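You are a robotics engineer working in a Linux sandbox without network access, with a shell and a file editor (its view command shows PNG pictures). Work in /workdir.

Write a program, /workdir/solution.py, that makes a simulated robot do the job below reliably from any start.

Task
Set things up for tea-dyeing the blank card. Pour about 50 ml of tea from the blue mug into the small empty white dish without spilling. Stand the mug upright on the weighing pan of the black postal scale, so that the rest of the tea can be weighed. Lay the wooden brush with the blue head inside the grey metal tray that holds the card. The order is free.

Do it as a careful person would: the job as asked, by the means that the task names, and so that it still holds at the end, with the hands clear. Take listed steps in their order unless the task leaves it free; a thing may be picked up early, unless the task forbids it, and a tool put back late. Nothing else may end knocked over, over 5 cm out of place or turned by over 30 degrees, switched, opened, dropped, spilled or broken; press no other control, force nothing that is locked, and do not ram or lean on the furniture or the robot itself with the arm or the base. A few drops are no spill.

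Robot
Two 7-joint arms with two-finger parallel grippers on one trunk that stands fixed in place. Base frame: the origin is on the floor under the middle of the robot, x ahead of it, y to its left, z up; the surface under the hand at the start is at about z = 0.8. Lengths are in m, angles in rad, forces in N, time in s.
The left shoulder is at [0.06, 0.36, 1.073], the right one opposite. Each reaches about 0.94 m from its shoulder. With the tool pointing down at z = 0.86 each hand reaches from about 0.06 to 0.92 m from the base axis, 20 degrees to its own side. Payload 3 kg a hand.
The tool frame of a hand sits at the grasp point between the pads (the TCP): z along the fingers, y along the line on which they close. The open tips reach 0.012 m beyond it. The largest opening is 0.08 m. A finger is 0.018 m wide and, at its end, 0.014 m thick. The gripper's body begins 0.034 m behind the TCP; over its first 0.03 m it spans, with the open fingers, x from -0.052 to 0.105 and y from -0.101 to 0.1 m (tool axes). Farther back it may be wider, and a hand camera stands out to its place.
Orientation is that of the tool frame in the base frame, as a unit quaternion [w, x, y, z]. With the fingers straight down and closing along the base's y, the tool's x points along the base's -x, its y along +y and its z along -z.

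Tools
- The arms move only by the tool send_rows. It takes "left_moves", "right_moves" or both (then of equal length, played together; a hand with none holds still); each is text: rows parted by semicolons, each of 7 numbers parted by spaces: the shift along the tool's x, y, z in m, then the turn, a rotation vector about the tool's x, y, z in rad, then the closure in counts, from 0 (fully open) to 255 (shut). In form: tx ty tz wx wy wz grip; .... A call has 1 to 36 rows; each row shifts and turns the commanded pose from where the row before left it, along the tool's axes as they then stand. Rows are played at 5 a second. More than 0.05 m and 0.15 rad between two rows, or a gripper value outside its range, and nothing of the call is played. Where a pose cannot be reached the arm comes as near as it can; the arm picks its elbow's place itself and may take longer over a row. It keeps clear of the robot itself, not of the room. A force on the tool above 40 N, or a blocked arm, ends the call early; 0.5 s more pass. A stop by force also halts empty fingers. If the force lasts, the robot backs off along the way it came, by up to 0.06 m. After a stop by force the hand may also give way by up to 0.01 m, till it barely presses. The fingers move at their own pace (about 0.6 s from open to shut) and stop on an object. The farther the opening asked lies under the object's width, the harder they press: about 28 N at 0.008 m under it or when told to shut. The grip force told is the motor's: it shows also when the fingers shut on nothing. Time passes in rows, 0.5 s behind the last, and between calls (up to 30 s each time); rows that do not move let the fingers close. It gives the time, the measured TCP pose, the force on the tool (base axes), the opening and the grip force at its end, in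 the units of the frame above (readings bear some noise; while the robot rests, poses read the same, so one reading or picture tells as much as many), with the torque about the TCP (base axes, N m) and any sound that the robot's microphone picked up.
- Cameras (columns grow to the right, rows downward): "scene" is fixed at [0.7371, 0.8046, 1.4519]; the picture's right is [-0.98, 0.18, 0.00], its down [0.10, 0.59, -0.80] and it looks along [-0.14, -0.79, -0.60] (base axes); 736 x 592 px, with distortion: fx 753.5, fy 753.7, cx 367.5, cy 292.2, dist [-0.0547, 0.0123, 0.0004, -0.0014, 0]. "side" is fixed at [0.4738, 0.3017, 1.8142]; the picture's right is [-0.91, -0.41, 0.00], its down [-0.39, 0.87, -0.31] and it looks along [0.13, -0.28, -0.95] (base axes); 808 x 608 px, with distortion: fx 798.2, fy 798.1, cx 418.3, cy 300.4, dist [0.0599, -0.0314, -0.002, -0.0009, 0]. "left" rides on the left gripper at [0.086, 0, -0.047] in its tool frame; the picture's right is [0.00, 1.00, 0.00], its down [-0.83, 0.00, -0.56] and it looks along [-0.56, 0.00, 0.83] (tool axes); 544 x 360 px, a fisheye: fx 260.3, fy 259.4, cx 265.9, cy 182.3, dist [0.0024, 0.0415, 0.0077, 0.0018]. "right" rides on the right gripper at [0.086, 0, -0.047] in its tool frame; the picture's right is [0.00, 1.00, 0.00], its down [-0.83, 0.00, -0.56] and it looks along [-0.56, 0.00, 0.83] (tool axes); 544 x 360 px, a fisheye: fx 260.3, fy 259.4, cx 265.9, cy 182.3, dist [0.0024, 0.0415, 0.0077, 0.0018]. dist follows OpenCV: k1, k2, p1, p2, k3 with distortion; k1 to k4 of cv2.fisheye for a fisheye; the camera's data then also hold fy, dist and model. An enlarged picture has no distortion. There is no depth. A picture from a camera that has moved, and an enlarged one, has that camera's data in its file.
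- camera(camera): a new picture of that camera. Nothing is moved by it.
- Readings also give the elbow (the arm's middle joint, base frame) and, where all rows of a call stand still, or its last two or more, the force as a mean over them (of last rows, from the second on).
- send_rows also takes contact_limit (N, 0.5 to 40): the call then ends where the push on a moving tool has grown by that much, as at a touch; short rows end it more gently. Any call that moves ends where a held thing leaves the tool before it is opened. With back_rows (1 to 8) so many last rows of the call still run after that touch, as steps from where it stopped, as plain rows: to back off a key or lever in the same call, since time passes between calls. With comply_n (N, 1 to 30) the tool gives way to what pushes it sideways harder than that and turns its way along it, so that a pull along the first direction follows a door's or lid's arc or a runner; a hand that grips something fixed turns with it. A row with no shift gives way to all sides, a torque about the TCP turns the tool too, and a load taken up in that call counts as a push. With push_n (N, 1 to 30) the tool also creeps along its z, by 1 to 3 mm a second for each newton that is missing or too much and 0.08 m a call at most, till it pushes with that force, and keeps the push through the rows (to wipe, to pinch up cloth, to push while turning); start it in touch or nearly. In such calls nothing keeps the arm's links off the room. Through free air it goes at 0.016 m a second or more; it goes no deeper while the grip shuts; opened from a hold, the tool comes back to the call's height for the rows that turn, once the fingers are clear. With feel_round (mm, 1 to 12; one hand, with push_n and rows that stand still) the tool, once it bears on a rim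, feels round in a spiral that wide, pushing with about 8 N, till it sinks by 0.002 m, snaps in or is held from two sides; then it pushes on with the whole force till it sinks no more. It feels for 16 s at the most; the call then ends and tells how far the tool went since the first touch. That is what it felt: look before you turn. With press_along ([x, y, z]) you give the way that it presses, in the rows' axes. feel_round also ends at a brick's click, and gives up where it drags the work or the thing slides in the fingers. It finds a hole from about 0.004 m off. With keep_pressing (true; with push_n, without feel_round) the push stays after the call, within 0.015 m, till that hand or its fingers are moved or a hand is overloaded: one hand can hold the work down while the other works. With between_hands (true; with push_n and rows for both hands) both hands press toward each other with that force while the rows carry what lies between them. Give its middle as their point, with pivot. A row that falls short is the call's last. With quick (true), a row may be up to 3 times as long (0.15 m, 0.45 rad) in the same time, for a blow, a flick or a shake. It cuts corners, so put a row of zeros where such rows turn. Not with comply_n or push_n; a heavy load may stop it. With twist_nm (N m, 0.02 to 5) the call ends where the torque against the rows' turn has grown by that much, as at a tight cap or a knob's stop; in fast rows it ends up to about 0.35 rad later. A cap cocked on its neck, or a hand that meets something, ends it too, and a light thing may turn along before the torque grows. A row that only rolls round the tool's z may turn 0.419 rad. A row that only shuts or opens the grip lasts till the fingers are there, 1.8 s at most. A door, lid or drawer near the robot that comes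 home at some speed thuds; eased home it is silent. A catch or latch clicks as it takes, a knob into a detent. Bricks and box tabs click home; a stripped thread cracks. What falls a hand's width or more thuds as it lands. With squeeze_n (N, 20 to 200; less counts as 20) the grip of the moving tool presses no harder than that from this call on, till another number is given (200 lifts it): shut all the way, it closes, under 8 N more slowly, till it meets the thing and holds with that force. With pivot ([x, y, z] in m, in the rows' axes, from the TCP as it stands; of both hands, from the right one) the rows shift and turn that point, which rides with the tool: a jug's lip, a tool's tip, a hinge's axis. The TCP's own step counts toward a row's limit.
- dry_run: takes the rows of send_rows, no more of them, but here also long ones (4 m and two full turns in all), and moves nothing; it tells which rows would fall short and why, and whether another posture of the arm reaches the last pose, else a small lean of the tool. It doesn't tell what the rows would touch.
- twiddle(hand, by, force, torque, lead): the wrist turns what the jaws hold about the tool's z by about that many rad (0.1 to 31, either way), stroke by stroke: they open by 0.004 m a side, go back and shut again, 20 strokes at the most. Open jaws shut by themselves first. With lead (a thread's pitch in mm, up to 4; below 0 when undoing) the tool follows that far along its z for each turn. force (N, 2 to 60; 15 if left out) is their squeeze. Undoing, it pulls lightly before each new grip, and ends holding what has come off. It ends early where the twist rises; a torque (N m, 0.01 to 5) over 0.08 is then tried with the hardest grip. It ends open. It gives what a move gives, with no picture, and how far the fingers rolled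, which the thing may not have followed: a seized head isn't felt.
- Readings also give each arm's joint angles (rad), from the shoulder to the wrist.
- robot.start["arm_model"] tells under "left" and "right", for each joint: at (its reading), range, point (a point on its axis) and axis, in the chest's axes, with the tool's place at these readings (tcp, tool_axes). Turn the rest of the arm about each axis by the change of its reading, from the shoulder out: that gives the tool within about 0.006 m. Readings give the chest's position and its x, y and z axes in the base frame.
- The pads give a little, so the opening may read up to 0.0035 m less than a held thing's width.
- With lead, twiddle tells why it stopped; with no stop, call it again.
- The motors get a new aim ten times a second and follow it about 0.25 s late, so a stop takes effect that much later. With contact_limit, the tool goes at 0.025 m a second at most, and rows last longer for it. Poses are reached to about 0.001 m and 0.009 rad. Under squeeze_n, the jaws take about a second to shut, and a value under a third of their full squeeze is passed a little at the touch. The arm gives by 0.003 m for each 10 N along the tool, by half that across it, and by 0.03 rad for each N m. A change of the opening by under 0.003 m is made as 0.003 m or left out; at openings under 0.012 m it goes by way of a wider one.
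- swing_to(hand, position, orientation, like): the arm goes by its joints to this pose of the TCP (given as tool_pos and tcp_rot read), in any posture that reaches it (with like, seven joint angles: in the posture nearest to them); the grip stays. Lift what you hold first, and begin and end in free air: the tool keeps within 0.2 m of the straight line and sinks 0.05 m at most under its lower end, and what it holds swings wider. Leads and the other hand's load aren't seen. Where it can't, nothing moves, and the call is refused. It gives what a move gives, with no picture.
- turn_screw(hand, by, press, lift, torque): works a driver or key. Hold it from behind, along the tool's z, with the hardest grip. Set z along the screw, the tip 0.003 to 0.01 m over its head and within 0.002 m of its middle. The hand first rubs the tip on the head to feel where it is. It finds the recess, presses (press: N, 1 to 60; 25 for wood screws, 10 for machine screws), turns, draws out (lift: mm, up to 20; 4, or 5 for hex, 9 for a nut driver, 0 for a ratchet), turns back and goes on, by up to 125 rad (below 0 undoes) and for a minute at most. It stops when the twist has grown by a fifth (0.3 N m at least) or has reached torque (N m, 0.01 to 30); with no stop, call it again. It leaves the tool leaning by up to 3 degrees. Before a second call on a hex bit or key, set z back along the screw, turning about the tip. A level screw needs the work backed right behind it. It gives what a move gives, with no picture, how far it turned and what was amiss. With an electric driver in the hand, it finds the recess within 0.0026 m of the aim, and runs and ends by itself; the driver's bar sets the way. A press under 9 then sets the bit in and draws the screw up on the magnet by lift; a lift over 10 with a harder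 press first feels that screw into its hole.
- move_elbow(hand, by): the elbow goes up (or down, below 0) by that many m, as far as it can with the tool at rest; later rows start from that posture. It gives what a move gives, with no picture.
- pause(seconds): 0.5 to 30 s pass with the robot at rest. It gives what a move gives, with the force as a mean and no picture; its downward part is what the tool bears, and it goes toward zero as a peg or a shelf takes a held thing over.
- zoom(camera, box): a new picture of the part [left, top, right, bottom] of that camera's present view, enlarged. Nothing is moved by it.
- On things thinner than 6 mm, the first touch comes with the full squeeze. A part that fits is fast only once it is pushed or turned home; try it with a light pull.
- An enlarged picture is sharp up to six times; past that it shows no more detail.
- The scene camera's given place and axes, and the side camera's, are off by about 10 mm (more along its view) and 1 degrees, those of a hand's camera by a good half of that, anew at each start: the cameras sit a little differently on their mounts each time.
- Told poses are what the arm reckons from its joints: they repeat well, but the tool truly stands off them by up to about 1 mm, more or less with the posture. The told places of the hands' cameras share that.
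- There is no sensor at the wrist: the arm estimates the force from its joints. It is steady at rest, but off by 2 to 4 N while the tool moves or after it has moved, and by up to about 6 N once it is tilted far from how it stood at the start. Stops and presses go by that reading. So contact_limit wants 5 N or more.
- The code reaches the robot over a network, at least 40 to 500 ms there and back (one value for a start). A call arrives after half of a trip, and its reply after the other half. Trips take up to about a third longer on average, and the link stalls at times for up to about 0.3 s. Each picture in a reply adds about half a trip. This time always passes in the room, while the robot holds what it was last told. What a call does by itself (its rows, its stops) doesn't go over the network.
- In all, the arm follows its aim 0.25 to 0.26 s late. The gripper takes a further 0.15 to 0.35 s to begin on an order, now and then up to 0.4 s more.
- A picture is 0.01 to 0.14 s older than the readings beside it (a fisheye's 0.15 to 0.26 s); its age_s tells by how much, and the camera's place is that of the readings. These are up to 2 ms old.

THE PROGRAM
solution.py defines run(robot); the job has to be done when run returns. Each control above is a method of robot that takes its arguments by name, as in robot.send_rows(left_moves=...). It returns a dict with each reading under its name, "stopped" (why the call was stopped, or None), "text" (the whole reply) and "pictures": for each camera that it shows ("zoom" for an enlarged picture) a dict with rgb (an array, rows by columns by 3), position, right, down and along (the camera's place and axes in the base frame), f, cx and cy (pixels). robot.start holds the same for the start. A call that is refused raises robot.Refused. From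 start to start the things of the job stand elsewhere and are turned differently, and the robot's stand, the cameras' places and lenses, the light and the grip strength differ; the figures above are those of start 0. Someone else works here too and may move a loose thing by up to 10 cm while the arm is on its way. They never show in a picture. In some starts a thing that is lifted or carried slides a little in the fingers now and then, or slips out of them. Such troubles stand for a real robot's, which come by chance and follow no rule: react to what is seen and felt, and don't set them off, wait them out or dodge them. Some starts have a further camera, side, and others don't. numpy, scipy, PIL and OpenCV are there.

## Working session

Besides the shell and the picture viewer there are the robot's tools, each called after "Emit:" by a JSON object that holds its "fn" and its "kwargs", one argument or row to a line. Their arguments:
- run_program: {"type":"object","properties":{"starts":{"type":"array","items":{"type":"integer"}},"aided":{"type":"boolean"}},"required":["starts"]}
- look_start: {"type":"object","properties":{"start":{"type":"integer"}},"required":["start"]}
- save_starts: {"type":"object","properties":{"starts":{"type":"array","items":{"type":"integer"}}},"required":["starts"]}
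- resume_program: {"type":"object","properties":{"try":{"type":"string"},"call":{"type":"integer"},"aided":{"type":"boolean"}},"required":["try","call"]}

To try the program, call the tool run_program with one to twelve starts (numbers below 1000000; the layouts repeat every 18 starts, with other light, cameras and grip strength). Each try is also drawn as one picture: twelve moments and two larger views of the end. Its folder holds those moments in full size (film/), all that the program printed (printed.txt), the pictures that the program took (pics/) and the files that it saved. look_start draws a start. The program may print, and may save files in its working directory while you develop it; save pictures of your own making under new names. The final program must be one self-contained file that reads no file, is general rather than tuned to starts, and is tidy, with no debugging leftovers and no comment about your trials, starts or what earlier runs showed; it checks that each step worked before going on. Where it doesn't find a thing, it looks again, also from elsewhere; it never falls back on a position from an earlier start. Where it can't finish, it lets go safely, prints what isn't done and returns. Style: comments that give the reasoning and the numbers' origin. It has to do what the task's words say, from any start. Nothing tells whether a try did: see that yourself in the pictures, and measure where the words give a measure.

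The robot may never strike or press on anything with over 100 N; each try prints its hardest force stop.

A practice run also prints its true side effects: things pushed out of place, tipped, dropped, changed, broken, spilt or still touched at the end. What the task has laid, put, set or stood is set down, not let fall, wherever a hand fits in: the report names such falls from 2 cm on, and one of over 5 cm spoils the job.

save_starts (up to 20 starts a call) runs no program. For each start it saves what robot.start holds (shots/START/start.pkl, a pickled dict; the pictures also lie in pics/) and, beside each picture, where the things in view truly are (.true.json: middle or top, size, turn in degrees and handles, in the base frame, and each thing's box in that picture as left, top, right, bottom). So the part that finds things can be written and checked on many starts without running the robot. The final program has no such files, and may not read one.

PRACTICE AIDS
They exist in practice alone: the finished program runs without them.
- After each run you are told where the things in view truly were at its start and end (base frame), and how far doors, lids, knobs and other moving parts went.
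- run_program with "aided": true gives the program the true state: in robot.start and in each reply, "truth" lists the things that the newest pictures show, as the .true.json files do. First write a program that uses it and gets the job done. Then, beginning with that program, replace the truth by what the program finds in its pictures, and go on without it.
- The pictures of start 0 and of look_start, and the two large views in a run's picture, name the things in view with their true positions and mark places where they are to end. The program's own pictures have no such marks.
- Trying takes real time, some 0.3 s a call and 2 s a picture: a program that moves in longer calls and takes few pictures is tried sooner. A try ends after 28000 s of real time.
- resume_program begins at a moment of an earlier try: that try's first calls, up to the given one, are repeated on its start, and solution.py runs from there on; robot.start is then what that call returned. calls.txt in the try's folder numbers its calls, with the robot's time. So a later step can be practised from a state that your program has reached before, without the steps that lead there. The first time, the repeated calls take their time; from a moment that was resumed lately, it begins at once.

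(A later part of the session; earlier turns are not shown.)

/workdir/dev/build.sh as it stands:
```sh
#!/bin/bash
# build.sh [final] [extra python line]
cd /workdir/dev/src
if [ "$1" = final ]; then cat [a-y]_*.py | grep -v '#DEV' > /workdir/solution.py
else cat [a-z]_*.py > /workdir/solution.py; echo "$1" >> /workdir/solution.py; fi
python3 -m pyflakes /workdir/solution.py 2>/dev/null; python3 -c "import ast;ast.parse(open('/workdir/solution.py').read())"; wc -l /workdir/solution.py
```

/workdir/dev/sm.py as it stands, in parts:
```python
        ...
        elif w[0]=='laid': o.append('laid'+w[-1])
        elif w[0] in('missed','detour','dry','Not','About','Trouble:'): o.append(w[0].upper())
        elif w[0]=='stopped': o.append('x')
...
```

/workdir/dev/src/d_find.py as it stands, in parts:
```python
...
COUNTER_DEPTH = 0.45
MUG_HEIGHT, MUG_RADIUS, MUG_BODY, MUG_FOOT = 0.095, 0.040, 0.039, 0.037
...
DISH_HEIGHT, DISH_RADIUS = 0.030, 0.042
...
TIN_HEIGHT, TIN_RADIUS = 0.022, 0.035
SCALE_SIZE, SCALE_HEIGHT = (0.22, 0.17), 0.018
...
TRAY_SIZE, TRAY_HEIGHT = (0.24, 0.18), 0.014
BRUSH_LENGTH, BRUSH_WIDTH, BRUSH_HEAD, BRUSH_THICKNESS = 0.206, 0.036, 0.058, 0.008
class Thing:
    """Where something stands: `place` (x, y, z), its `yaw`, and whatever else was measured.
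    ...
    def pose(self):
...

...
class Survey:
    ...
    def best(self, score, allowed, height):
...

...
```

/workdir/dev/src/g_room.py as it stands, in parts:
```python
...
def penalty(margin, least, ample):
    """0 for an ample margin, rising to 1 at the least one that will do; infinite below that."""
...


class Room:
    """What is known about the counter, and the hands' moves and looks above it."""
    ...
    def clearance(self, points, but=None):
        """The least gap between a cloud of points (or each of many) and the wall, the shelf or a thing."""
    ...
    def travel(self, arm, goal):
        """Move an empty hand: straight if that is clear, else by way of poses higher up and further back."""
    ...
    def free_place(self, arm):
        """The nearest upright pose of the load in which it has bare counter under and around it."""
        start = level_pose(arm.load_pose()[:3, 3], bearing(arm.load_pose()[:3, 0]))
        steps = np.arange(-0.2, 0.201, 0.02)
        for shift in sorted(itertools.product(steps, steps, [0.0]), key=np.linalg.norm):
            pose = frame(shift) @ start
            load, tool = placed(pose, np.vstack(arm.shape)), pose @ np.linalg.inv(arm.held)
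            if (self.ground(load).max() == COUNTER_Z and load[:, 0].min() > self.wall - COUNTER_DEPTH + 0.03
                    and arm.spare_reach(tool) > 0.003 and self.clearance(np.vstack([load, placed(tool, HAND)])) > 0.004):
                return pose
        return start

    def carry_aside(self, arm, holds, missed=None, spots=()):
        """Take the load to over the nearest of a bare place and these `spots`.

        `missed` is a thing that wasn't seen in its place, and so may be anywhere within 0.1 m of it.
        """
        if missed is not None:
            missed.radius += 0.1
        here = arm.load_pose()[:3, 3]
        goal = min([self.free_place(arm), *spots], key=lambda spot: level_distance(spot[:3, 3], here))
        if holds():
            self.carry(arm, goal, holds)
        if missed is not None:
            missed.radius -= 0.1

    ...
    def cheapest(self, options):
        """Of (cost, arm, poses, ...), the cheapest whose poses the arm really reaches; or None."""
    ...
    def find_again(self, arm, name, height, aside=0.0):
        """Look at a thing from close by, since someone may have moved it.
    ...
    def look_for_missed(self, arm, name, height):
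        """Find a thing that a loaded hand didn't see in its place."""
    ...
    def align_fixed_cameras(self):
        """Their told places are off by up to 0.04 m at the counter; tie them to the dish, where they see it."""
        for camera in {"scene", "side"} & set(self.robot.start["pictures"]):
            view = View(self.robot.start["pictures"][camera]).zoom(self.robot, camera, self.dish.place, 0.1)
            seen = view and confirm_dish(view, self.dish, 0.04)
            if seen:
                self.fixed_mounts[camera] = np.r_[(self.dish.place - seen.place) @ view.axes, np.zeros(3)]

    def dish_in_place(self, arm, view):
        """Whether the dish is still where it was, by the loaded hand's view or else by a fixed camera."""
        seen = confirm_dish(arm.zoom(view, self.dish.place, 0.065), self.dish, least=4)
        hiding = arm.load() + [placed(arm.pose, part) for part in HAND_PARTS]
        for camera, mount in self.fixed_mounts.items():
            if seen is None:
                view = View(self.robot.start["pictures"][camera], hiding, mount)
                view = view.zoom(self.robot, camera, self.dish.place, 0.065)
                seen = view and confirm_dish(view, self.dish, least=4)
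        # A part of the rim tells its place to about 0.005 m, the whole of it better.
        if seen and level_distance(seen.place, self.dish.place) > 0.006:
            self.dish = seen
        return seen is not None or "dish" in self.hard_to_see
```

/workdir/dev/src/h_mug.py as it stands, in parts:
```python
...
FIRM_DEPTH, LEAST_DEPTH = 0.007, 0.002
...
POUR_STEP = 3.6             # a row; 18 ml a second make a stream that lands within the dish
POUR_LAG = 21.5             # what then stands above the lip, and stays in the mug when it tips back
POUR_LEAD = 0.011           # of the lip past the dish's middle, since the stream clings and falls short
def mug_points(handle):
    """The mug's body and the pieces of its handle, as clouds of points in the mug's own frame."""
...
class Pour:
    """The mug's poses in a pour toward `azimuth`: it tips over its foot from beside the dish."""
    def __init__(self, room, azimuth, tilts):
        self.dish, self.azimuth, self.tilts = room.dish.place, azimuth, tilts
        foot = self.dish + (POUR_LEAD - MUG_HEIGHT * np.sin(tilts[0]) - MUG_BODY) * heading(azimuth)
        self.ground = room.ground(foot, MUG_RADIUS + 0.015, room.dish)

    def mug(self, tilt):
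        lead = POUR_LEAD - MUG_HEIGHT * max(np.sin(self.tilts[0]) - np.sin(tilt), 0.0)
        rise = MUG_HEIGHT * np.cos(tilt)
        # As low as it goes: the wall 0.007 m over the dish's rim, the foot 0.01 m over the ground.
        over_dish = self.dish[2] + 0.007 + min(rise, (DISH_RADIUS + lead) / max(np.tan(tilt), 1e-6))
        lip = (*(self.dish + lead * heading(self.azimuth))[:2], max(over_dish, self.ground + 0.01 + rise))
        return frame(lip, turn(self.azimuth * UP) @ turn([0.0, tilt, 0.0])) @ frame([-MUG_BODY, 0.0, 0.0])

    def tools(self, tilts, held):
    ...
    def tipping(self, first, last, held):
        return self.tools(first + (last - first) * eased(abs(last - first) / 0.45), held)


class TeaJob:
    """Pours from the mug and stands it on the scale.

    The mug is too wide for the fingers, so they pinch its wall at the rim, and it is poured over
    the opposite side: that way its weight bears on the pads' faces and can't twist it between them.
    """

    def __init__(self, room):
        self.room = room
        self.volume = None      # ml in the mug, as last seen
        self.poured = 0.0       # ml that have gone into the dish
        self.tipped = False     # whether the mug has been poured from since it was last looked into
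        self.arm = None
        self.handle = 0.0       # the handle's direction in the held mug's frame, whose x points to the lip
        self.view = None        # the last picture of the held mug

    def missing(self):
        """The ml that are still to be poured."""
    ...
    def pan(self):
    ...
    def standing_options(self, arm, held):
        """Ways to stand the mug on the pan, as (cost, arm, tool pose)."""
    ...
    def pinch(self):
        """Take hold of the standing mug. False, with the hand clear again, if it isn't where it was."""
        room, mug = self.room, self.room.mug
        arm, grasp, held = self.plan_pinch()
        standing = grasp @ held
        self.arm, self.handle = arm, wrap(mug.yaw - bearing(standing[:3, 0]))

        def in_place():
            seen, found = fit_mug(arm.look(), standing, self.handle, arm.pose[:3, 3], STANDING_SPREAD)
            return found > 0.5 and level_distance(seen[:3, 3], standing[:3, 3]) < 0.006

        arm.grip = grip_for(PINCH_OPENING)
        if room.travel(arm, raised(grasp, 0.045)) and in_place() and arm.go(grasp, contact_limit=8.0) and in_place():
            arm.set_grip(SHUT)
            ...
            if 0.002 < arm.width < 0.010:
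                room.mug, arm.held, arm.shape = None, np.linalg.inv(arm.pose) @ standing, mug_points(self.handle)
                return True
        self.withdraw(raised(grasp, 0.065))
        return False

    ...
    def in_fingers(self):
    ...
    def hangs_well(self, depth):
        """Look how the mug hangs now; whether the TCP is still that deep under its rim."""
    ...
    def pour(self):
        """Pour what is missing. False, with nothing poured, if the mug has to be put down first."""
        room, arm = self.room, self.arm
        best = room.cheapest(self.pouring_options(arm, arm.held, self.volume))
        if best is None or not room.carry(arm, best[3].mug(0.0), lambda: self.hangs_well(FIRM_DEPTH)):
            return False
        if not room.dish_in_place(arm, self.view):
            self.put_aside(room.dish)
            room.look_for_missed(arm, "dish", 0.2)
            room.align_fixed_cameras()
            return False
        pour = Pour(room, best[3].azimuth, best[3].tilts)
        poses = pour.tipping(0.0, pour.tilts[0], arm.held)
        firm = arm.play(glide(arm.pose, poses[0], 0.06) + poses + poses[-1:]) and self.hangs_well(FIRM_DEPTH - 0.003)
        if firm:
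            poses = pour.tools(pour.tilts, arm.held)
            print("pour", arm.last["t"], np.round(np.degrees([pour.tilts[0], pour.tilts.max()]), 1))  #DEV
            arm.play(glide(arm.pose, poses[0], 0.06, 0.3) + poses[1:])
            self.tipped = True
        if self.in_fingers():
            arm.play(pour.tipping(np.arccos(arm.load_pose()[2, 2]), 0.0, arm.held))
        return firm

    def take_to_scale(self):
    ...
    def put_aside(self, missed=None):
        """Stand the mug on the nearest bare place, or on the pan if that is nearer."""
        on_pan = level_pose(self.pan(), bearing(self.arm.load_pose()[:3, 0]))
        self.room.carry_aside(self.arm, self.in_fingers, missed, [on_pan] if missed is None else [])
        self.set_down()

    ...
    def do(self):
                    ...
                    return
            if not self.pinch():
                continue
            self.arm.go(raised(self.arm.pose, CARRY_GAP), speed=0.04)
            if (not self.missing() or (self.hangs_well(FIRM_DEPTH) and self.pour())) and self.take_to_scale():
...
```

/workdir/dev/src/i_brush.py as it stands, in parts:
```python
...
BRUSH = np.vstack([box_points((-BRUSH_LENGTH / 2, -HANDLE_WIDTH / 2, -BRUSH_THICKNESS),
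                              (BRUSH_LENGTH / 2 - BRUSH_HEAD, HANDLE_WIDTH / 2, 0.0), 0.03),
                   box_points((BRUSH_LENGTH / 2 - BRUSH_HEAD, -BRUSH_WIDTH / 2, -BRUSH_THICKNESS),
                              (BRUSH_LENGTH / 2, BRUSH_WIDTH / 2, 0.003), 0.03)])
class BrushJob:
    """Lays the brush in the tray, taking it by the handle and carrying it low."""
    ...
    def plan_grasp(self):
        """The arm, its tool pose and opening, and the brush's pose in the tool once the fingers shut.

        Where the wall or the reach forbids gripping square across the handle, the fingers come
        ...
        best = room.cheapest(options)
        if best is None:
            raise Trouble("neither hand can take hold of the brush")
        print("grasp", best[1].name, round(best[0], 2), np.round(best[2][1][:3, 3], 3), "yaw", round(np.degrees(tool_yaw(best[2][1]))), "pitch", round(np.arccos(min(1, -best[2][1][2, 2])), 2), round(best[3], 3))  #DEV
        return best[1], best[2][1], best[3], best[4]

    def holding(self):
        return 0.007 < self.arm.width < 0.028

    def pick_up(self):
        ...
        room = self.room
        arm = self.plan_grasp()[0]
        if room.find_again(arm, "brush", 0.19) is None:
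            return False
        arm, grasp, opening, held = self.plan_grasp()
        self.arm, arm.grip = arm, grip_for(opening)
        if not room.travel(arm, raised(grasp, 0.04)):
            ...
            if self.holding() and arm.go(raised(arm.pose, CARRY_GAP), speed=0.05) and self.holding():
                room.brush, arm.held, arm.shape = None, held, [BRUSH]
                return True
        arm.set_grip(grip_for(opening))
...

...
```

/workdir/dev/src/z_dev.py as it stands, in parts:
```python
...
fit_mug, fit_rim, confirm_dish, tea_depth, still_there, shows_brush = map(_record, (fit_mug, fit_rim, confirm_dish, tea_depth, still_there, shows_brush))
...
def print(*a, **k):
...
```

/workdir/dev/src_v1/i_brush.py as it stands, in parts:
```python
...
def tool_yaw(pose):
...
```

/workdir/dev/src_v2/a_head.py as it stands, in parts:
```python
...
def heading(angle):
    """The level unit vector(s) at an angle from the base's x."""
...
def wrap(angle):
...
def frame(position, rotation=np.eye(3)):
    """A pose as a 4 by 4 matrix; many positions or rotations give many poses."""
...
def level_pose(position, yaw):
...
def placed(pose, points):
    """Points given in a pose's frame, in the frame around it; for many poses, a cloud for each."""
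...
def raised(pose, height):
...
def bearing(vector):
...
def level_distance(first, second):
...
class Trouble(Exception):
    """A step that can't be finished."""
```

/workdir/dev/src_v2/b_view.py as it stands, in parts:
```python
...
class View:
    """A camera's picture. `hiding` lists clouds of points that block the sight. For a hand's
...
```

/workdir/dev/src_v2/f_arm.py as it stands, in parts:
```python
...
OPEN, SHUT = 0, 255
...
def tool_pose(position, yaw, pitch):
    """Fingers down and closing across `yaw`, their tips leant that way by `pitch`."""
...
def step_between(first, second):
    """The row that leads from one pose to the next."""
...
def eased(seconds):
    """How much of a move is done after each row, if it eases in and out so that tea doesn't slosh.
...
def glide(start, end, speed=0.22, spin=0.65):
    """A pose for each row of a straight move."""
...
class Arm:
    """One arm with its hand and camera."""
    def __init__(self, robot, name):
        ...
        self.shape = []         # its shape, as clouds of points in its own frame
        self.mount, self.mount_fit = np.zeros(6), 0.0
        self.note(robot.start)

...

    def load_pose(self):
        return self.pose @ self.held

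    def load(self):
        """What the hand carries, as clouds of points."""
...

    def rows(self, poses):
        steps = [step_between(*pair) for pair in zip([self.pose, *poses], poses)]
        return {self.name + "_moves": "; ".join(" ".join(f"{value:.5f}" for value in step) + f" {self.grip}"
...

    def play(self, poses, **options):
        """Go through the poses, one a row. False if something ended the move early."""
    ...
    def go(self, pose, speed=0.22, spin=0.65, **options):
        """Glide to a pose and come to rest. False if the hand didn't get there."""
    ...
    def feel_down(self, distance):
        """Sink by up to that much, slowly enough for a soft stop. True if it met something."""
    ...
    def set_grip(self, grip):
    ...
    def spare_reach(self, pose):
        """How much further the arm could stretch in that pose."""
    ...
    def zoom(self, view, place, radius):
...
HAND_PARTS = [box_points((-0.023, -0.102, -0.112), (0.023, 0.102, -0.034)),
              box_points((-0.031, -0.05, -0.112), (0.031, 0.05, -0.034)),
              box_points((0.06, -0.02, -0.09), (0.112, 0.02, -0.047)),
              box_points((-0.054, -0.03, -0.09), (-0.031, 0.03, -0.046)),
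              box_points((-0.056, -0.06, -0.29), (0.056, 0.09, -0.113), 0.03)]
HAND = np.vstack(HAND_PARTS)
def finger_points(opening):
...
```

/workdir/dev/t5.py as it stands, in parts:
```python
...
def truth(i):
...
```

View /workdir/dev/m.png

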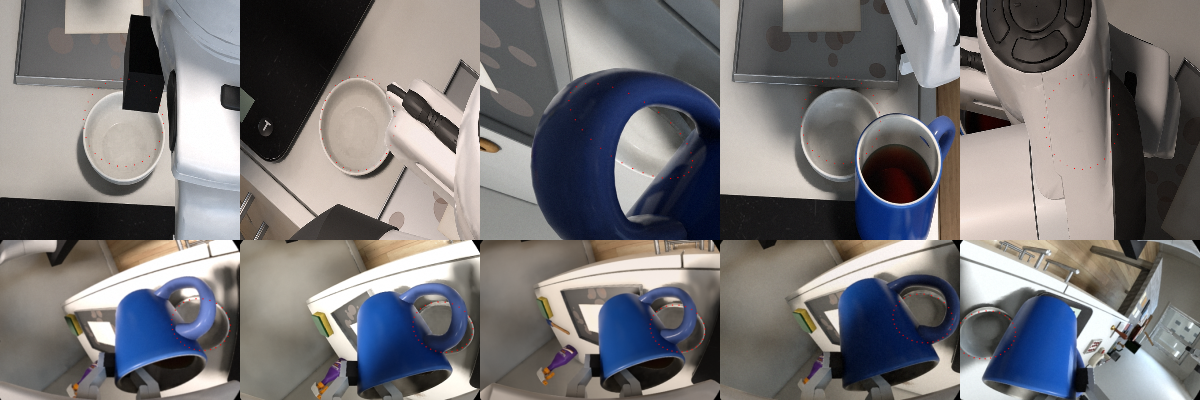

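```bash
cd /workdir/dev && cat > ed.py <<'EOF'
def sub(fn, a, b):
    s=open('/workdir/dev/src/'+fn).read()
    assert s.count(a)==1, (fn, a, s.count(a))
    open('/workdir/dev/src/'+fn,'w').write(s.replace(a,b))
EOF
python3 - <<'EOF'
from ed import sub
sub('f_arm.py', '''        self.mount, self.mount_fit = np.zeros(6), 0.0
''', '''        self.source = None      # the pose in which it was picked up
        self.mount, self.mount_fit = np.zeros(6), 0.0
''')
sub('f_arm.py', '''    def load_pose(self):
''', '''    def take(self, pose, shape):
        """Note that the hand now holds something of that shape in that pose."""
        self.held, self.shape, self.source = np.linalg.inv(self.pose) @ pose, shape, pose

    def load_pose(self):
''')
sub('f_arm.py', '''    def rows(self, poses):
''', '''    def bulk(self):
        """The hand and its load, as clouds of points."""
        return [placed(self.pose, part) for part in HAND_PARTS] + self.load()

    def rows(self, poses):
''')
sub('g_room.py', '''        """The nearest upright pose of the load in which it has bare counter under and around it."""''',
 '''        """The nearest upright pose of the load with bare counter under and around it, else where it came from."""''')
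sub('g_room.py', '''                return pose
        return start
''', '''                return pose
        return arm.source
''')
sub('g_room.py', '''        """Take the load to over the nearest of a bare place and these `spots`.
''', '''        """Take the load to over the nearest of a bare place, where it came from, and these `spots`.
''')
sub('g_room.py', '''min([self.free_place(arm), *spots], key''', '''min([self.free_place(arm), arm.source, *spots], key''')
sub('g_room.py', '''        for camera in {"scene", "side"} & set(self.robot.start["pictures"]):
            view = View(self.robot.start["pictures"][camera]).zoom(self.robot, camera, self.dish.place, 0.1)
            seen = view and confirm_dish(view, self.dish, 0.04)
            if seen:
                self.fixed_mounts[camera] = np.r_[(self.dish.place - seen.place) @ view.axes, np.zeros(3)]
''', '''        for camera in sorted({"scene", "side"} & set(self.robot.start["pictures"]) - set(self.fixed_mounts)):
            view = self.fixed_view(camera, 0.1)
            seen = view and confirm_dish(view, self.dish, 0.04)
            if seen:
                self.fixed_mounts[camera] = np.r_[(self.dish.place - seen.place) @ view.axes, np.zeros(3)]

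    def fixed_view(self, camera, radius):
        """A fixed camera's enlarged picture of the dish's place, or None."""
        hiding = [cloud for arm in self.arms for cloud in arm.bulk()]
        view = View(self.robot.start["pictures"][camera], hiding, self.fixed_mounts.get(camera, np.zeros(6)))
        return view.zoom(self.robot, camera, self.dish.place, radius)
''')
sub('g_room.py', '''        hiding = arm.load() + [placed(arm.pose, part) for part in HAND_PARTS]
        for camera, mount in self.fixed_mounts.items():
            if seen is None:
                view = View(self.robot.start["pictures"][camera], hiding, mount)
                view = view.zoom(self.robot, camera, self.dish.place, 0.065)
''', '''        for camera in self.fixed_mounts:
            if seen is None:
                view = self.fixed_view(camera, 0.065)
''')
sub('h_mug.py', '''                room.mug, arm.held, arm.shape = None, np.linalg.inv(arm.pose) @ standing, mug_points(self.handle)
''', '''                arm.take(standing, mug_points(self.handle))
                room.mug, self.pinched = None, arm.held
''')
sub('h_mug.py', '''        self.view = None        # the last picture of the held mug
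''', '''        self.pinched = None     # the mug's pose in the tool frame before it was lifted
        self.view = None        # the last picture of the held mug
''')
sub('h_mug.py', '''        if not room.dish_in_place(arm, self.view):
            self.put_aside(room.dish)
            room.look_for_missed(arm, "dish", 0.2)
            room.align_fixed_cameras()
            return False
        pour = Pour(room, best[3].azimuth, best[3].tilts)
        poses = pour.tipping(0.0, pour.tilts[0], arm.held)
        firm = arm.play(glide(arm.pose, poses[0], 0.06) + poses + poses[-1:]) and self.hangs_well(FIRM_DEPTH - 0.003)
        if firm:
            poses = pour.tools(pour.tilts, arm.held)
            print("pour", arm.last["t"], np.round(np.degrees([pour.tilts[0], pour.tilts.max()]), 1))  #DEV
            arm.play(glide(arm.pose, poses[0], 0.06, 0.3) + poses[1:])
            self.tipped = True
        if self.in_fingers():
            arm.play(pour.tipping(np.arccos(arm.load_pose()[2, 2]), 0.0, arm.held))
        return firm
''', '''        pour, seen = best[3], room.dish_in_place(arm, self.view)
        poses = pour.tipping(0.0, pour.tilts[0], arm.held)
        firm = arm.play(glide(arm.pose, poses[0], 0.06) + poses + poses[-1:]) and self.hangs_well(FIRM_DEPTH - 0.003)
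        # Tipped, the mug hides another part of the dish.
        if firm and (seen or room.dish_in_place(arm, self.view)):
            poses = pour.stream(arm.held, step_between(self.pinched, arm.held)[4])
            print("pour", arm.last["t"], np.round(np.degrees([pour.tilts[0], pour.tilts.max(), step_between(self.pinched, arm.held)[4]]), 1))  #DEV
            arm.play(glide(arm.pose, poses[0], 0.06, 0.3) + poses[1:])
            self.tipped = True
        if self.in_fingers():
            arm.play(pour.tipping(np.arccos(arm.load_pose()[2, 2]), 0.0, arm.held))
        if firm and not self.tipped:
            self.put_aside(room.dish)
            room.look_for_missed(arm, "dish", 0.2)
        return self.tipped
''')
sub('h_mug.py', '''        self.dish, self.azimuth, self.tilts = room.dish.place, azimuth, tilts
        foot = self.dish + (POUR_LEAD''', '''        self.room, self.azimuth, self.tilts = room, azimuth, tilts
        foot = room.dish.place + (POUR_LEAD''')
sub('h_mug.py', '''    def mug(self, tilt):
''', '''    def mug(self, tilt):
        dish = self.room.dish.place
''')
sub('h_mug.py', 'over_dish = self.dish[2]', 'over_dish = dish[2]')
sub('h_mug.py', '(*(self.dish + lead', '(*(dish + lead')
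sub('h_mug.py', '''        return self.tools(first + (last - first) * eased(abs(last - first) / 0.45), held)
''', '''        return self.tools(first + (last - first) * eased(abs(last - first) / 0.45), held)

    def stream(self, held, droop):
        """The tool's poses while the tea runs, for a mug that has drooped so far toward its lip.

        As the mug's middle passes under the fingers, its weight takes most of the droop back.
        """
        deepest = np.maximum.accumulate(self.tilts) - self.tilts[0]
        return self.tools(self.tilts + 0.75 * np.clip(droop, 0.0, 0.1) * deepest / deepest[-1], held)
''')
sub('h_mug.py', 'POUR_LAG = 21.5 ', 'POUR_LAG = 17.0 ')
sub('h_mug.py', '''        on_pan = level_pose(self.pan(), bearing(self.arm.load_pose()[:3, 0]))
        self.room.carry_aside(self.arm, self.in_fingers, missed, [on_pan] if missed is None else [])
''', '''        room, arm = self.room, self.arm
        cost, _, (tool,) = min(self.standing_options(arm, arm.held), key=lambda one: one[0])
        on_pan = [tool @ arm.held] if np.isfinite(cost) and missed is not room.scale else []
        room.carry_aside(arm, self.in_fingers, missed, on_pan)
''')
sub('h_mug.py', '''            if not self.pinch():
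                continue
''', '''            if self.missing():
                room.align_fixed_cameras()
            if not self.pinch():
                continue
''')
sub('i_brush.py', '''                room.brush, arm.held, arm.shape = None, held, [BRUSH]
''', '''                arm.take(arm.pose @ held, [BRUSH])
                room.brush = None
''')
EOF
cat > t11.py <<'EOF'
# offline: how often is there no grasp for a moved brush
from lib import *
import t5
P(open('t5.py').read())
EOF
cat t5.py; python3 - <<'EOF'
import json,glob
t=json.load(open('/workdir/shots/11/pics/000_scene.true.json')) if glob.glob('/workdir/shots/11/pics/000_scene.true.json') else glob.glob('/workdir/shots/11/pics/*')
print(str(t)[:900])
EOF
tail -22 ../runs/026_start3611/log.txt | cut -c1-330
```

```text
from common import *
import numpy as np
def truth(i):
    T={}
    for k in (i%18,i%18+18,i%18+36):
        for n,t in load(k)[1].items(): T.setdefault(n,t)
    return T
if __name__=='__main__':
  names=set()
  for i in range(18):
    T=truth(i); names|=set(T)
    def f(n):
        if n not in T: return n[:5]+' -'
        t=T[n]; return '%s %.3f %6.3f %4.0f'%(n.split()[-1][:5],*t['centre'][:2],t.get('yaw',0))
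    print('%2d'%i,*[f(n) for n in ('mug','dye dish','postal scale','dyeing tray','paste brush','spray bottle','sponge')],sep='|')
  print(names)
{'time_s': 0.0, 'things': [{'name': 'mug', 'centre': [0.805, 0.082, 0.847], 'size': [0.116, 0.078, 0.095], 'yaw': 136.0, 'tilt': 0, 'foot_top_z': [0.8, 0.895], 'handles': [[0.767, 0.12, 0.855]], 'box': [216, 264, 267, 332]}, {'name': 'dye dish', 'centre': [0.58, 0.046, 0.815], 'size': [0.085, 0.083, 0.03], 'yaw': -90.0, 'tilt': 0, 'foot_top_z': [0.8, 0.83], 'box': [346, 317, 397, 355]}, {'name': 'postal scale pan', 'top': [0.628, 0.186, 0.818], 'size': [0.146, 0.14], 'yaw': -90.0}, {'name': 'paste brush', 'centre': [0.865, -0.154, 0.806], 'size': [0.206, 0.036, 0.011], 'yaw': 117.0, 'tilt': 0, 'foot_top_z': [0.8, 0.811], 'handles': [[0.883, -0.189, 0.805]], 'box': [273, 226, 293, 282]}, {'name': 'dyeing tray', 'top': [0.646, -0.133, 0.802], 'size': [0.236, 0.176], 'yaw': -168.0}, {'name': 'spray bottle trigger', 'centre': [0.83, -0.353, 0.98], 'handles': [[0.83, -0.346, 0.975]], 'moves':
  held 62.1 [-37.2   2.9 -15.5] [ 0.4 -0.7] 0.0049
there [0.004 0.002 0.   ] 0.88 [0.004 0.002 0.   ] 0.88
stopped left 66.2 stopped in row 13 (left hand): the force on the tool changed by as much as was asked; the commanded pose now lies on the row's line, as far along as t [0.6108 0.1487 0.8981] [-0.2, 0.3, -1.6]
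set [0.6242 0.1833 0.914 ] [-0.2, 0.3, -1.6] 0.0049
again mug (array([0.6267, 0.1819, 0.913 ]), 140, 0.84)
rim [0.626  0.1842 0.9132] 0.88
level 0.0523 0.056
volume 133.9 poured 47.1
again scale (array([0.61 , 0.186, 0.818]), 0, 0.7)
grasp right 3.17 [ 0.882 -0.196  0.815] yaw -2 pitch 0.3 0.08
again brush (array([ 0.8646, -0.1576,  0.808 ]), 117, 1.85)
grasp right 2.81 [ 0.883 -0.193  0.815] yaw -3 pitch 0.3 0.08
shows wood 24 0.0
detour [0.013 0.013 0.014 0.018]
again brush (array([ 0.8736, -0.2237,  0.808 ]), 119, 1.84)
Trouble: neither hand can take hold of the brush
wall 0.930 scale (0.608 0.184 0) tray (0.638 -0.136 12) dish None mug (0.623 0.184 144) brush (0.872 -0.227 120) ['purple(0.821 -0.387 0)', 'green(0.588 -0.349 0)', 'red(0.650 0.427 0)', 'tin(0.838 0.262 0)']
Trouble: neither hand can take hold of the brush
wall 0.930 scale (0.608 0.184 0) tray (0.638 -0.136 12) dish None mug (0.623 0.184 144) brush (0.872 -0.228 121) ['purple(0.821 -0.387 0)', 'green(0.588 -0.349 0)', 'red(0.651 0.426 0)', 'tin(0.838 0.262 0)']
Trouble: neither hand can take hold of the brush
wall 0.930 scale (0.608 0.184 0) tray (0.638 -0.136 12) dish None mug (0.623 0.185 140) brush (0.873 -0.228 121) ['purple(0.821 -0.387 0)', 'green(0.588 -0.349 0)', 'red(0.650 0.426 0)', 'tin(0.838 0.262 0)']
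Not done: the brush is not in the tray
```

```bash
cd /workdir/dev && cat > fake.py <<'EOF'
from lib import *
import common, t5
class Fake:
    Refused=RuntimeError
    def __init__(self,start): self.start=start
def make_room(i):
    T=t5.truth(i); start=common.load(i)[0]
    Arm.view_of=lambda self,p: None
    room=Room(Fake(start)); room.make_way=lambda arm: None
    for a in room.arms: a.can_play=lambda poses: True
    c=lambda n: np.array(T[n]['centre'])
    room.wall=c('spray bottle')[0]+0.105-0.006
    room.scale=Thing((*c('postal scale')[:2],0.818),0.0,SCALE_SIZE)
    room.tray=Thing((*c('dyeing tray')[:2],0.814),np.radians(T['dyeing tray']['yaw']),TRAY_SIZE) if 'centre' in T['dyeing tray'] else None
    room.dish=Thing((*c('dye dish')[:2],0.83),radius=DISH_RADIUS)
    room.mug=Thing(room.scale.place+[0.018,0,0.095],radius=MUG_RADIUS)
    b=T['paste brush']; room.brush=Thing((*b['centre'][:2],0.808),np.radians(b['yaw']),(BRUSH_LENGTH,BRUSH_WIDTH))
    room.bystanders={'purple':[Thing((*c('spray bottle')[:2],0.8),radius=0.055,top=1.03)],'green':[Thing((*c('sponge')[:2],0.8),radius=0.058,top=0.833)]}
    if 'paste tin' in T: room.bystanders['tin']=[Thing((*c('paste tin')[:2],0.822),radius=TIN_RADIUS)]
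    return room,T
def moved(room,rng):
    b=room.brush
    for _ in range(200):
        a=rng.uniform(0,2*np.pi); t=Thing(b.place+rng.uniform(0.05,0.10)*heading(a),b.yaw+rng.normal()*0.05,b.size)
        pts=placed(t.pose(),BRUSH); pts[:,2]=0.801
        if room.clearance(pts,b)>-0.002: return t
    return b
EOF
cat > t11.py <<'EOF'
from fake import *
from multiprocessing import Pool
import time
def one(i):
    room,T=make_room(i); rng=np.random.default_rng(i); b0=room.brush; out=[]
    for a in room.arms: a.pose=tool_pose((0.6,0.2*a.side,1.05),0,0)
    for k in range(13):
        room.brush=b0
        if k: room.brush=moved(room,rng)
        job=BrushJob(room)
        try:
            r=job.plan_grasp()
            if r is None: raise Trouble()
            arm,g,o,held=r
            skew=np.degrees(wrap(bearing((g@held)[:3,0])-room.brush.yaw))
            out.append('%d/%d'%(round(abs(skew)),round(10*np.arccos(min(1,-g[2,2])))))
        except Trouble: out.append('X(%.0f)'%(1000*(room.wall-room.brush.place[0])))
    return '%2d wall-x %.3f yaw %4.0f: '%(i,room.wall-b0.place[0],np.degrees(b0.yaw))+' '.join(out)
t=time.time()
with Pool(8) as p:
    for l in p.map(one,range(18)): P(l)
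P(time.time()-t)
EOF
nproc; OMP_NUM_THREADS=1 python3 t11.py; rm -f log.txt
```

```text
2multiprocessing.pool.RemoteTraceback: 
"""
Traceback (most recent call last):
  File "/workdir/dev/t11.py", line 5, in one
    room,T=make_room(i); rng=np.random.default_rng(i); b0=room.brush; out=[]
           ~~~~~~~~~^^^
  File "/workdir/dev/fake.py", line 12, in make_room
    room.wall=c('spray bottle')[0]+0.105-0.006
              ~^^^^^^^^^^^^^^^^
  File "/workdir/dev/fake.py", line 11, in <lambda>
    c=lambda n: np.array(T[n]['centre'])
                         ~^^^
KeyError: 'spray bottle'
"""

The above exception was the direct cause of the following exception:

Traceback (most recent call last):
  File "/workdir/dev/t11.py", line 21, in <module>
    for l in p.map(one,range(18)): P(l)
             ~~~~~^^^^^^^^^^^^^^^
KeyError: 'spray bottle'
```

```bash
cd /workdir/dev && python3 t5.py | head -18 | cut -c1-190; grep -h '^wall' ../runs/02[56]_*/log.txt | cut -c1-10 | sort | uniq -c | tr '\n' ' '
```

```text
 0|mug 0.818  0.122  172|dish 0.579  0.077  157|scale 0.658  0.270  -90|tray 0.630 -0.087    3|brush 0.860 -0.074   66|bottl 0.878 -0.300  -90|spong 0.590 -0.300    0
 1|mug 0.811  0.073  141|dish 0.547  0.121 -163|scale 0.560  0.276  -90|tray 0.569 -0.109  -97|brush 0.770 -0.126  -97|bottl 0.780 -0.295  -90|spong 0.540 -0.350    0
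 2|mug 0.824  0.060  -66|dish 0.629  0.007   94|scale 0.597  0.170  -90|tray 0.545 -0.185   83|brush 0.801 -0.206  -74|bottl 0.817 -0.400  -90|spong 0.540 -0.400    0
 3|mug 0.801  0.057  -19|dish 0.580  0.134  -90|scale 0.610  0.274  -90|tray 0.610 -0.046  -90|brush 0.833 -0.129  156|bottl 0.830 -0.297  -90|spong 0.590 -0.350    0
 4|mug 0.810 -0.167  153|dish 0.530  0.045  -90|scale 0.560  0.185  -90|tray 0.560 -0.135  -90|brush 0.710 -0.215  -90|bottl 0.780 -0.385  -90|spong 0.540 -0.350    0
 5|mug 0.732  0.075   96|dish 0.480  0.136  -90|scale 0.510  0.276  -90|tray 0.510 -0.044  -90|brush 0.728 -0.109    9|bottl 0.730 -0.295  -90|spong 0.490 -0.350    0
 6|mug 0.813 -0.008 -162|dish 0.530  0.018  -90|scale 0.560  0.158  -90|tray 0.560 -0.162  -90|brush 0.764 -0.216  -57|bottl 0.780 -0.413  -90|spong 0.540 -0.350    0
 7|mug 0.782  0.076   79|dish 0.554  0.130  -90|scale 0.584  0.270  -90|tray 0.584 -0.050  -90|brush 0.788 -0.117  120|bottl 0.804 -0.300  -90|spong 0.540 -0.300    0
 8|mug 0.756  0.221  -22|dish 0.530  0.129  -90|scale 0.560  0.269  -90|tray 0.679 -0.058    2|brush 0.600 -0.255  178|bottl 0.780 -0.301  -90|spong 0.540 -0.350    0
 9|mug 0.799  0.152   73|dish 0.580  0.144  -90|scale 0.610  0.284  -90|tray 0.621 -0.175   88|brush 0.769 -0.072   78|bottl 0.830 -0.286  -90|spong 0.590 -0.350    0
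10|mug 0.707  0.192   79|dish 0.480  0.121  -90|scale 0.510  0.261  -90|tray 0.529 -0.166  -94|brush 0.715 -0.083  108|bottl 0.730 -0.309  -90|spong 0.490 -0.350    0
11|mug 0.805  0.082  136|dish 0.580  0.046  -90|scale 0.610  0.186  -90|tray 0.646 -0.133 -168|brush 0.865 -0.154  117|bottl 0.830 -0.384  -90|spong 0.590 -0.350    0
12|mug 0.725  0.124  -92|dish 0.530  0.116  -90|scale 0.560  0.256  -90|tray 0.566 -0.136   72|brush 0.746 -0.088  -94|bottl 0.780 -0.315  -90|spong 0.540 -0.350    0
13|mug 0.788  0.239   73|dish 0.530  0.197  -90|scale 0.560  0.337  -90|tray 0.560  0.017  -90|brush 0.649 -0.293  -97|bottl 0.780 -0.233  -90|spong 0.540 -0.300    0
14|mug 0.803  0.103  110|dish 0.530  0.031  -90|scale 0.560  0.171  -90|tray 0.560 -0.149  -90|brush 0.745 -0.084  111|bottl 0.780 -0.399  -90|spong 0.540 -0.350    0
15|mug 0.763  0.085  168|dish 0.526  0.080  -90|scale 0.556  0.220  -90|tray 0.502 -0.140 -101|brush 0.706 -0.119   58|spray -|spong 0.490 -0.350    0
16|mug 0.860  0.109 -168|dish 0.580  0.124  -90|scale 0.610  0.264  -90|tray 0.610 -0.056  -90|brush 0.815 -0.101 -143|spray -|spong 0.590 -0.350    0
17|mug 0.805 -0.059   88|dish 0.530  0.030  -90|scale 0.560  0.170  -90|tray 0.560 -0.150  -90|brush 0.767 -0.207  -27|bottl 0.780 -0.400  -90|spong 0.540 -0.350    0
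      2 wall 0.830       2 wall 0.832       1 wall 0.836       2 wall 0.876       3 wall 0.878       4 wall 0.880       7 wall 0.882       2 wall 0.928       6 wall 0.930       1 wall 0.932 
```

```bash
cd /workdir/dev && python3 - <<'EOF'
s=open('fake.py').read()
s=s.replace("    room.wall=c('spray bottle')[0]+0.105-0.006","    T.setdefault('spray bottle',{'centre':{15:(0.776,-0.35,0.9),16:(0.83,-0.307,0.9)}.get(i)})\n    room.wall=c('sponge')[0]+0.34")
open('fake.py','w').write(s)
EOF
OMP_NUM_THREADS=1 python3 t11.py; rm -f log.txt
```

```text
 0 wall-x 0.070 yaw   66: 10/2 0/0 0/0 0/1 0/0 10/1 45/3 0/1 0/0 X(64) 0/1 0/2 0/0
 1 wall-x 0.110 yaw  -97: 30/0 X(207) X(48) X(24) 10/0 10/0 45/3 10/0 X(26) 10/0 X(49) 10/0 10/0
 2 wall-x 0.079 yaw  -74: 60/3 10/4 X(59) 0/0 0/0 0/0 0/0 X(51) 0/0 0/0 0/0 0/0 0/0
 3 wall-x 0.097 yaw  156: 0/1 0/3 0/2 0/2 0/2 0/3 0/2 0/2 0/2 0/3 0/3 0/3 10/3
 4 wall-x 0.170 yaw  -90: 20/0 45/2 20/0 20/0 20/0 20/0 60/3 20/2 0/0 X(212) 10/0 30/3 45/0
 5 wall-x 0.102 yaw    9: 0/0 0/0 0/2 0/0 0/1 10/1 10/2 0/2 10/2 0/0 0/3 10/0 10/4
 6 wall-x 0.116 yaw  -57: 0/0 0/1 0/0 0/1 0/4 0/1 0/0 0/1 0/0 0/0 0/0 0/0 0/0
 7 wall-x 0.092 yaw  120: 10/2 45/3 10/2 0/0 0/0 0/1 10/3 0/0 0/0 60/3 0/0 10/2 0/0
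 8 wall-x 0.280 yaw  178: 0/0 0/0 0/0 0/0 0/0 0/0 0/0 0/0 0/0 0/0 0/1 0/0 0/0
 9 wall-x 0.161 yaw   78: 10/0 10/0 10/0 60/3 10/0 10/0 20/3 10/1 0/0 10/0 0/2 10/0 0/1
10 wall-x 0.115 yaw  108: 0/0 X(57) 60/3 60/3 X(54) 45/3 0/0 45/3 60/3 0/0 0/0 0/0 X(65)
11 wall-x 0.065 yaw  117: 60/3 0/3 10/3 10/2 10/3 10/3 10/3 20/3 30/3 0/1 X(62) 0/3 0/3
12 wall-x 0.134 yaw  -94: 10/0 20/0 30/2 10/0 45/0 60/1 20/0 X(43) X(45) 45/3 20/0 X(38) 60/0
13 wall-x 0.231 yaw  -97: 10/1 10/0 30/2 10/0 X(169) X(186) 10/0 X(174) 20/3 10/0 10/0 10/0 10/0
14 wall-x 0.135 yaw  111: 0/0 20/3 45/3 0/0 0/0 60/3 60/3 0/0 30/3 X(57) 0/0 0/0 0/0
15 wall-x 0.124 yaw   58: 0/0 0/0 0/0 60/3 0/0 0/0 0/0 0/0 0/0 0/0 10/0 0/0 0/0
16 wall-x 0.115 yaw -143: 0/1 0/1 0/1 10/1 0/0 0/0 0/0 0/0 0/2 0/0 45/3 10/0 0/0
17 wall-x 0.113 yaw  -27: 0/0 0/0 0/0 0/0 0/0 0/0 0/1 0/0 0/0 0/0 0/0 0/0 0/0
77.9481213092804
```

```bash
cd /workdir/dev && python3 - <<'EOF'
from ed import sub
sub('i_brush.py', '''        """The arm, its tool pose and opening, and the brush's pose in the tool once the fingers shut.
''', '''        """The arm, its tool pose and opening, and the brush's pose in the tool once the fingers shut; or None.
''')
sub('i_brush.py', '''        if best is None:
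            raise Trouble("neither hand can take hold of the brush")
''', '''        if best is None:
            return None
''')
sub('i_brush.py', '''    def holding(self):
''', '''    def plan_slide(self):
        """A shift that takes the brush to where a hand has room round it, and the arm and tool pose for that."""
        room, brush, options = self.room, self.room.brush, []
        lying = placed(brush.pose(), BRUSH)
        square = tool_pose(brush.place, wrap(2 * brush.yaw) / 2, 0.0)
        hand = placed(square, np.vstack([HAND, finger_points(0.045)]))
        least = min(room.clearance(lying, brush), 0.006) - 0.002

        def worth(shift):
            way = room.clearance(lying + np.linspace(0, shift, 6)[:, None], brush).min()
            on_top = lying[:, 0].min() + shift[0] > room.wall - COUNTER_DEPTH + 0.03
            return way > least and on_top, min(room.clearance(hand + shift, brush), 0.015) - 0.1 * np.linalg.norm(shift)

        shift = max((far * heading(angle) for far in (0.03, 0.06, 0.09) for angle in np.radians(np.arange(0, 360, 20))),
                    key=worth)
        spots = [(along, 0.0, 0.0) for along in (-0.07, -0.035, 0.0, 0.03)] + [(0.06, aside, 0.003) for aside in (-0.011, 0.011)]
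        for arm, spot, yaw, pitch in itertools.product(room.arms, spots, np.radians(np.arange(-80, 81, 20)),
                                                       (0.1, 0.3, 0.5, 0.7, 0.8)):
            # The fingertips bear with their lower edge, which is 0.009 m off the middle.
            touch = tool_pose(placed(brush.pose(), spot), yaw, pitch) @ frame((-0.009, 0.0, -0.0125))
            poses = np.array([touch, frame(shift / 2) @ touch, frame(shift) @ touch])
            cost = (pitch + 0.2 * abs(yaw) + 3 * abs(spot[0]) + penalty(arm.spare_reach(poses).min(), 0.005, 0.03)
                    + penalty(room.clearance(placed(poses, HAND), brush).min(), 0.001, 0.02))
            options.append((cost, arm, [raised(touch, 0.04), *poses]))
        best = room.cheapest(options) if worth(shift)[0] else None
        if best is None:
            raise Trouble("neither hand can take hold of the brush")
        print("slide", best[1].name, round(best[0], 2), np.round(shift, 3), np.round(best[2][1][:3, 3], 3), "yaw", round(np.degrees(tool_yaw(best[2][1]))), "pitch", round(np.arccos(min(1, -best[2][1][2, 2])), 2))  #DEV
        return shift, best[1], best[2][1]

    def slide_clear(self):
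        """Draw the brush away from what hems it in, under the shut fingertips."""
        shift, arm, touch = self.plan_slide()
        arm.grip = SHUT
        if (self.room.travel(arm, raised(touch, 0.04)) and arm.go(raised(touch, 0.006), contact_limit=8.0)
                and arm.feel_down(0.011)):
            # The arm's give makes about 5 N of 0.0015 m; the rubber pads then hold better than the counter.
            pressed = raised(arm.pose, -0.0015)
            arm.play([pressed] + glide(pressed, frame(shift) @ pressed, 0.04), contact_limit=15.0)
            print("slid", np.round(arm.pose[:3, 3] - touch[:3, 3], 4), arm.last[arm.name + "_wrist_force"])  #DEV
            self.room.brush.place += shift
        arm.go(raised(arm.pose, 0.05), speed=0.1)
        arm.set_grip(OPEN)

    def holding(self):
''')
sub('i_brush.py', '''        arm = self.plan_grasp()[0]
        if room.find_again(arm, "brush", 0.19) is None:
            return False
        arm, grasp, opening, held = self.plan_grasp()
''', '''        nearest = min(room.arms, key=lambda one: level_distance(one.shoulder, room.brush.place))
        if room.find_again(nearest, "brush", 0.19) is None:
            return False
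        plan = self.plan_grasp()
        if plan is None:
            self.slide_clear()
            return False
        arm, grasp, opening, held = plan
''')
s=open('sm.py').read()
s=s.replace("'Not','About',","'Not','About','slide',")
open('sm.py','w').write(s)
s=open('t11.py').read()
s=s.replace("""            if r is None: raise Trouble()
""","""            n=0
            while r is None and n<3:
                shift,arm,touch=job.plan_slide(); n+=1
                low=placed(touch,HAND)[:,2].min()-0.8
                out.append('[s%.0f,%.0f p%.1f y%.0f low%.0f]'%(*(shift[:2]*1000),np.arccos(-touch[2,2]),np.degrees(tool_yaw(touch)),low*1000))
                room.brush=Thing(room.brush.place+shift,room.brush.yaw,room.brush.size); r=job.plan_grasp()
            if r is None: raise Trouble()
            if not n: continue
""")
open('t11.py','w').write(s)
EOF
OMP_NUM_THREADS=1 python3 t11.py | grep -v ': $'; rm -f log.txt
```

```text
 0 wall-x 0.070 yaw   66: [s-56,21 p0.7 y-20 low-13] 0/2
 1 wall-x 0.110 yaw  -97: [s46,39 p0.1 y-0 low52] 10/0 [s-85,31 p0.3 y-0 low34] 10/0 X(24) X(26) [s-85,31 p0.3 y-0 low34] 10/0
 2 wall-x 0.079 yaw  -74: [s-60,0 p0.1 y-0 low52] 0/0 [s-69,58 p0.3 y20 low34] 0/0
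 4 wall-x 0.170 yaw  -90: [s46,39 p0.1 y-0 low52] 20/0
10 wall-x 0.115 yaw  108: [s-60,0 p0.1 y-0 low55] 0/0 [s-69,58 p0.1 y-0 low55] 0/0 [s-56,21 p0.1 y-0 low52] 0/0
11 wall-x 0.065 yaw  117: [s-60,0 p0.5 y-20 low14] 20/3
12 wall-x 0.134 yaw  -94: [s-85,31 p0.3 y-0 low34] 10/0 [s-85,31 p0.3 y-0 low37] 10/0 [s-85,31 p0.3 y-0 low37] 10/0
13 wall-x 0.231 yaw  -97: [s-45,-78 p0.3 y40 low37] 10/0 [s-45,-78 p0.1 y40 low55] 10/0 [s-45,-78 p0.3 y40 low37] 10/0
14 wall-x 0.135 yaw  111: [s-60,0 p0.1 y-0 low55] 0/0
104.04356098175049
```

```bash
cd /workdir/dev && python3 - <<'EOF'
from ed import sub
sub('i_brush.py', '(0.1, 0.3, 0.5, 0.7, 0.8)):', '(0.1, 0.25, 0.4, 0.55)):')
EOF
./build.sh "DEVOPT.update(record=True,display=True)"
```

```text
1735 /workdir/solution.py
```

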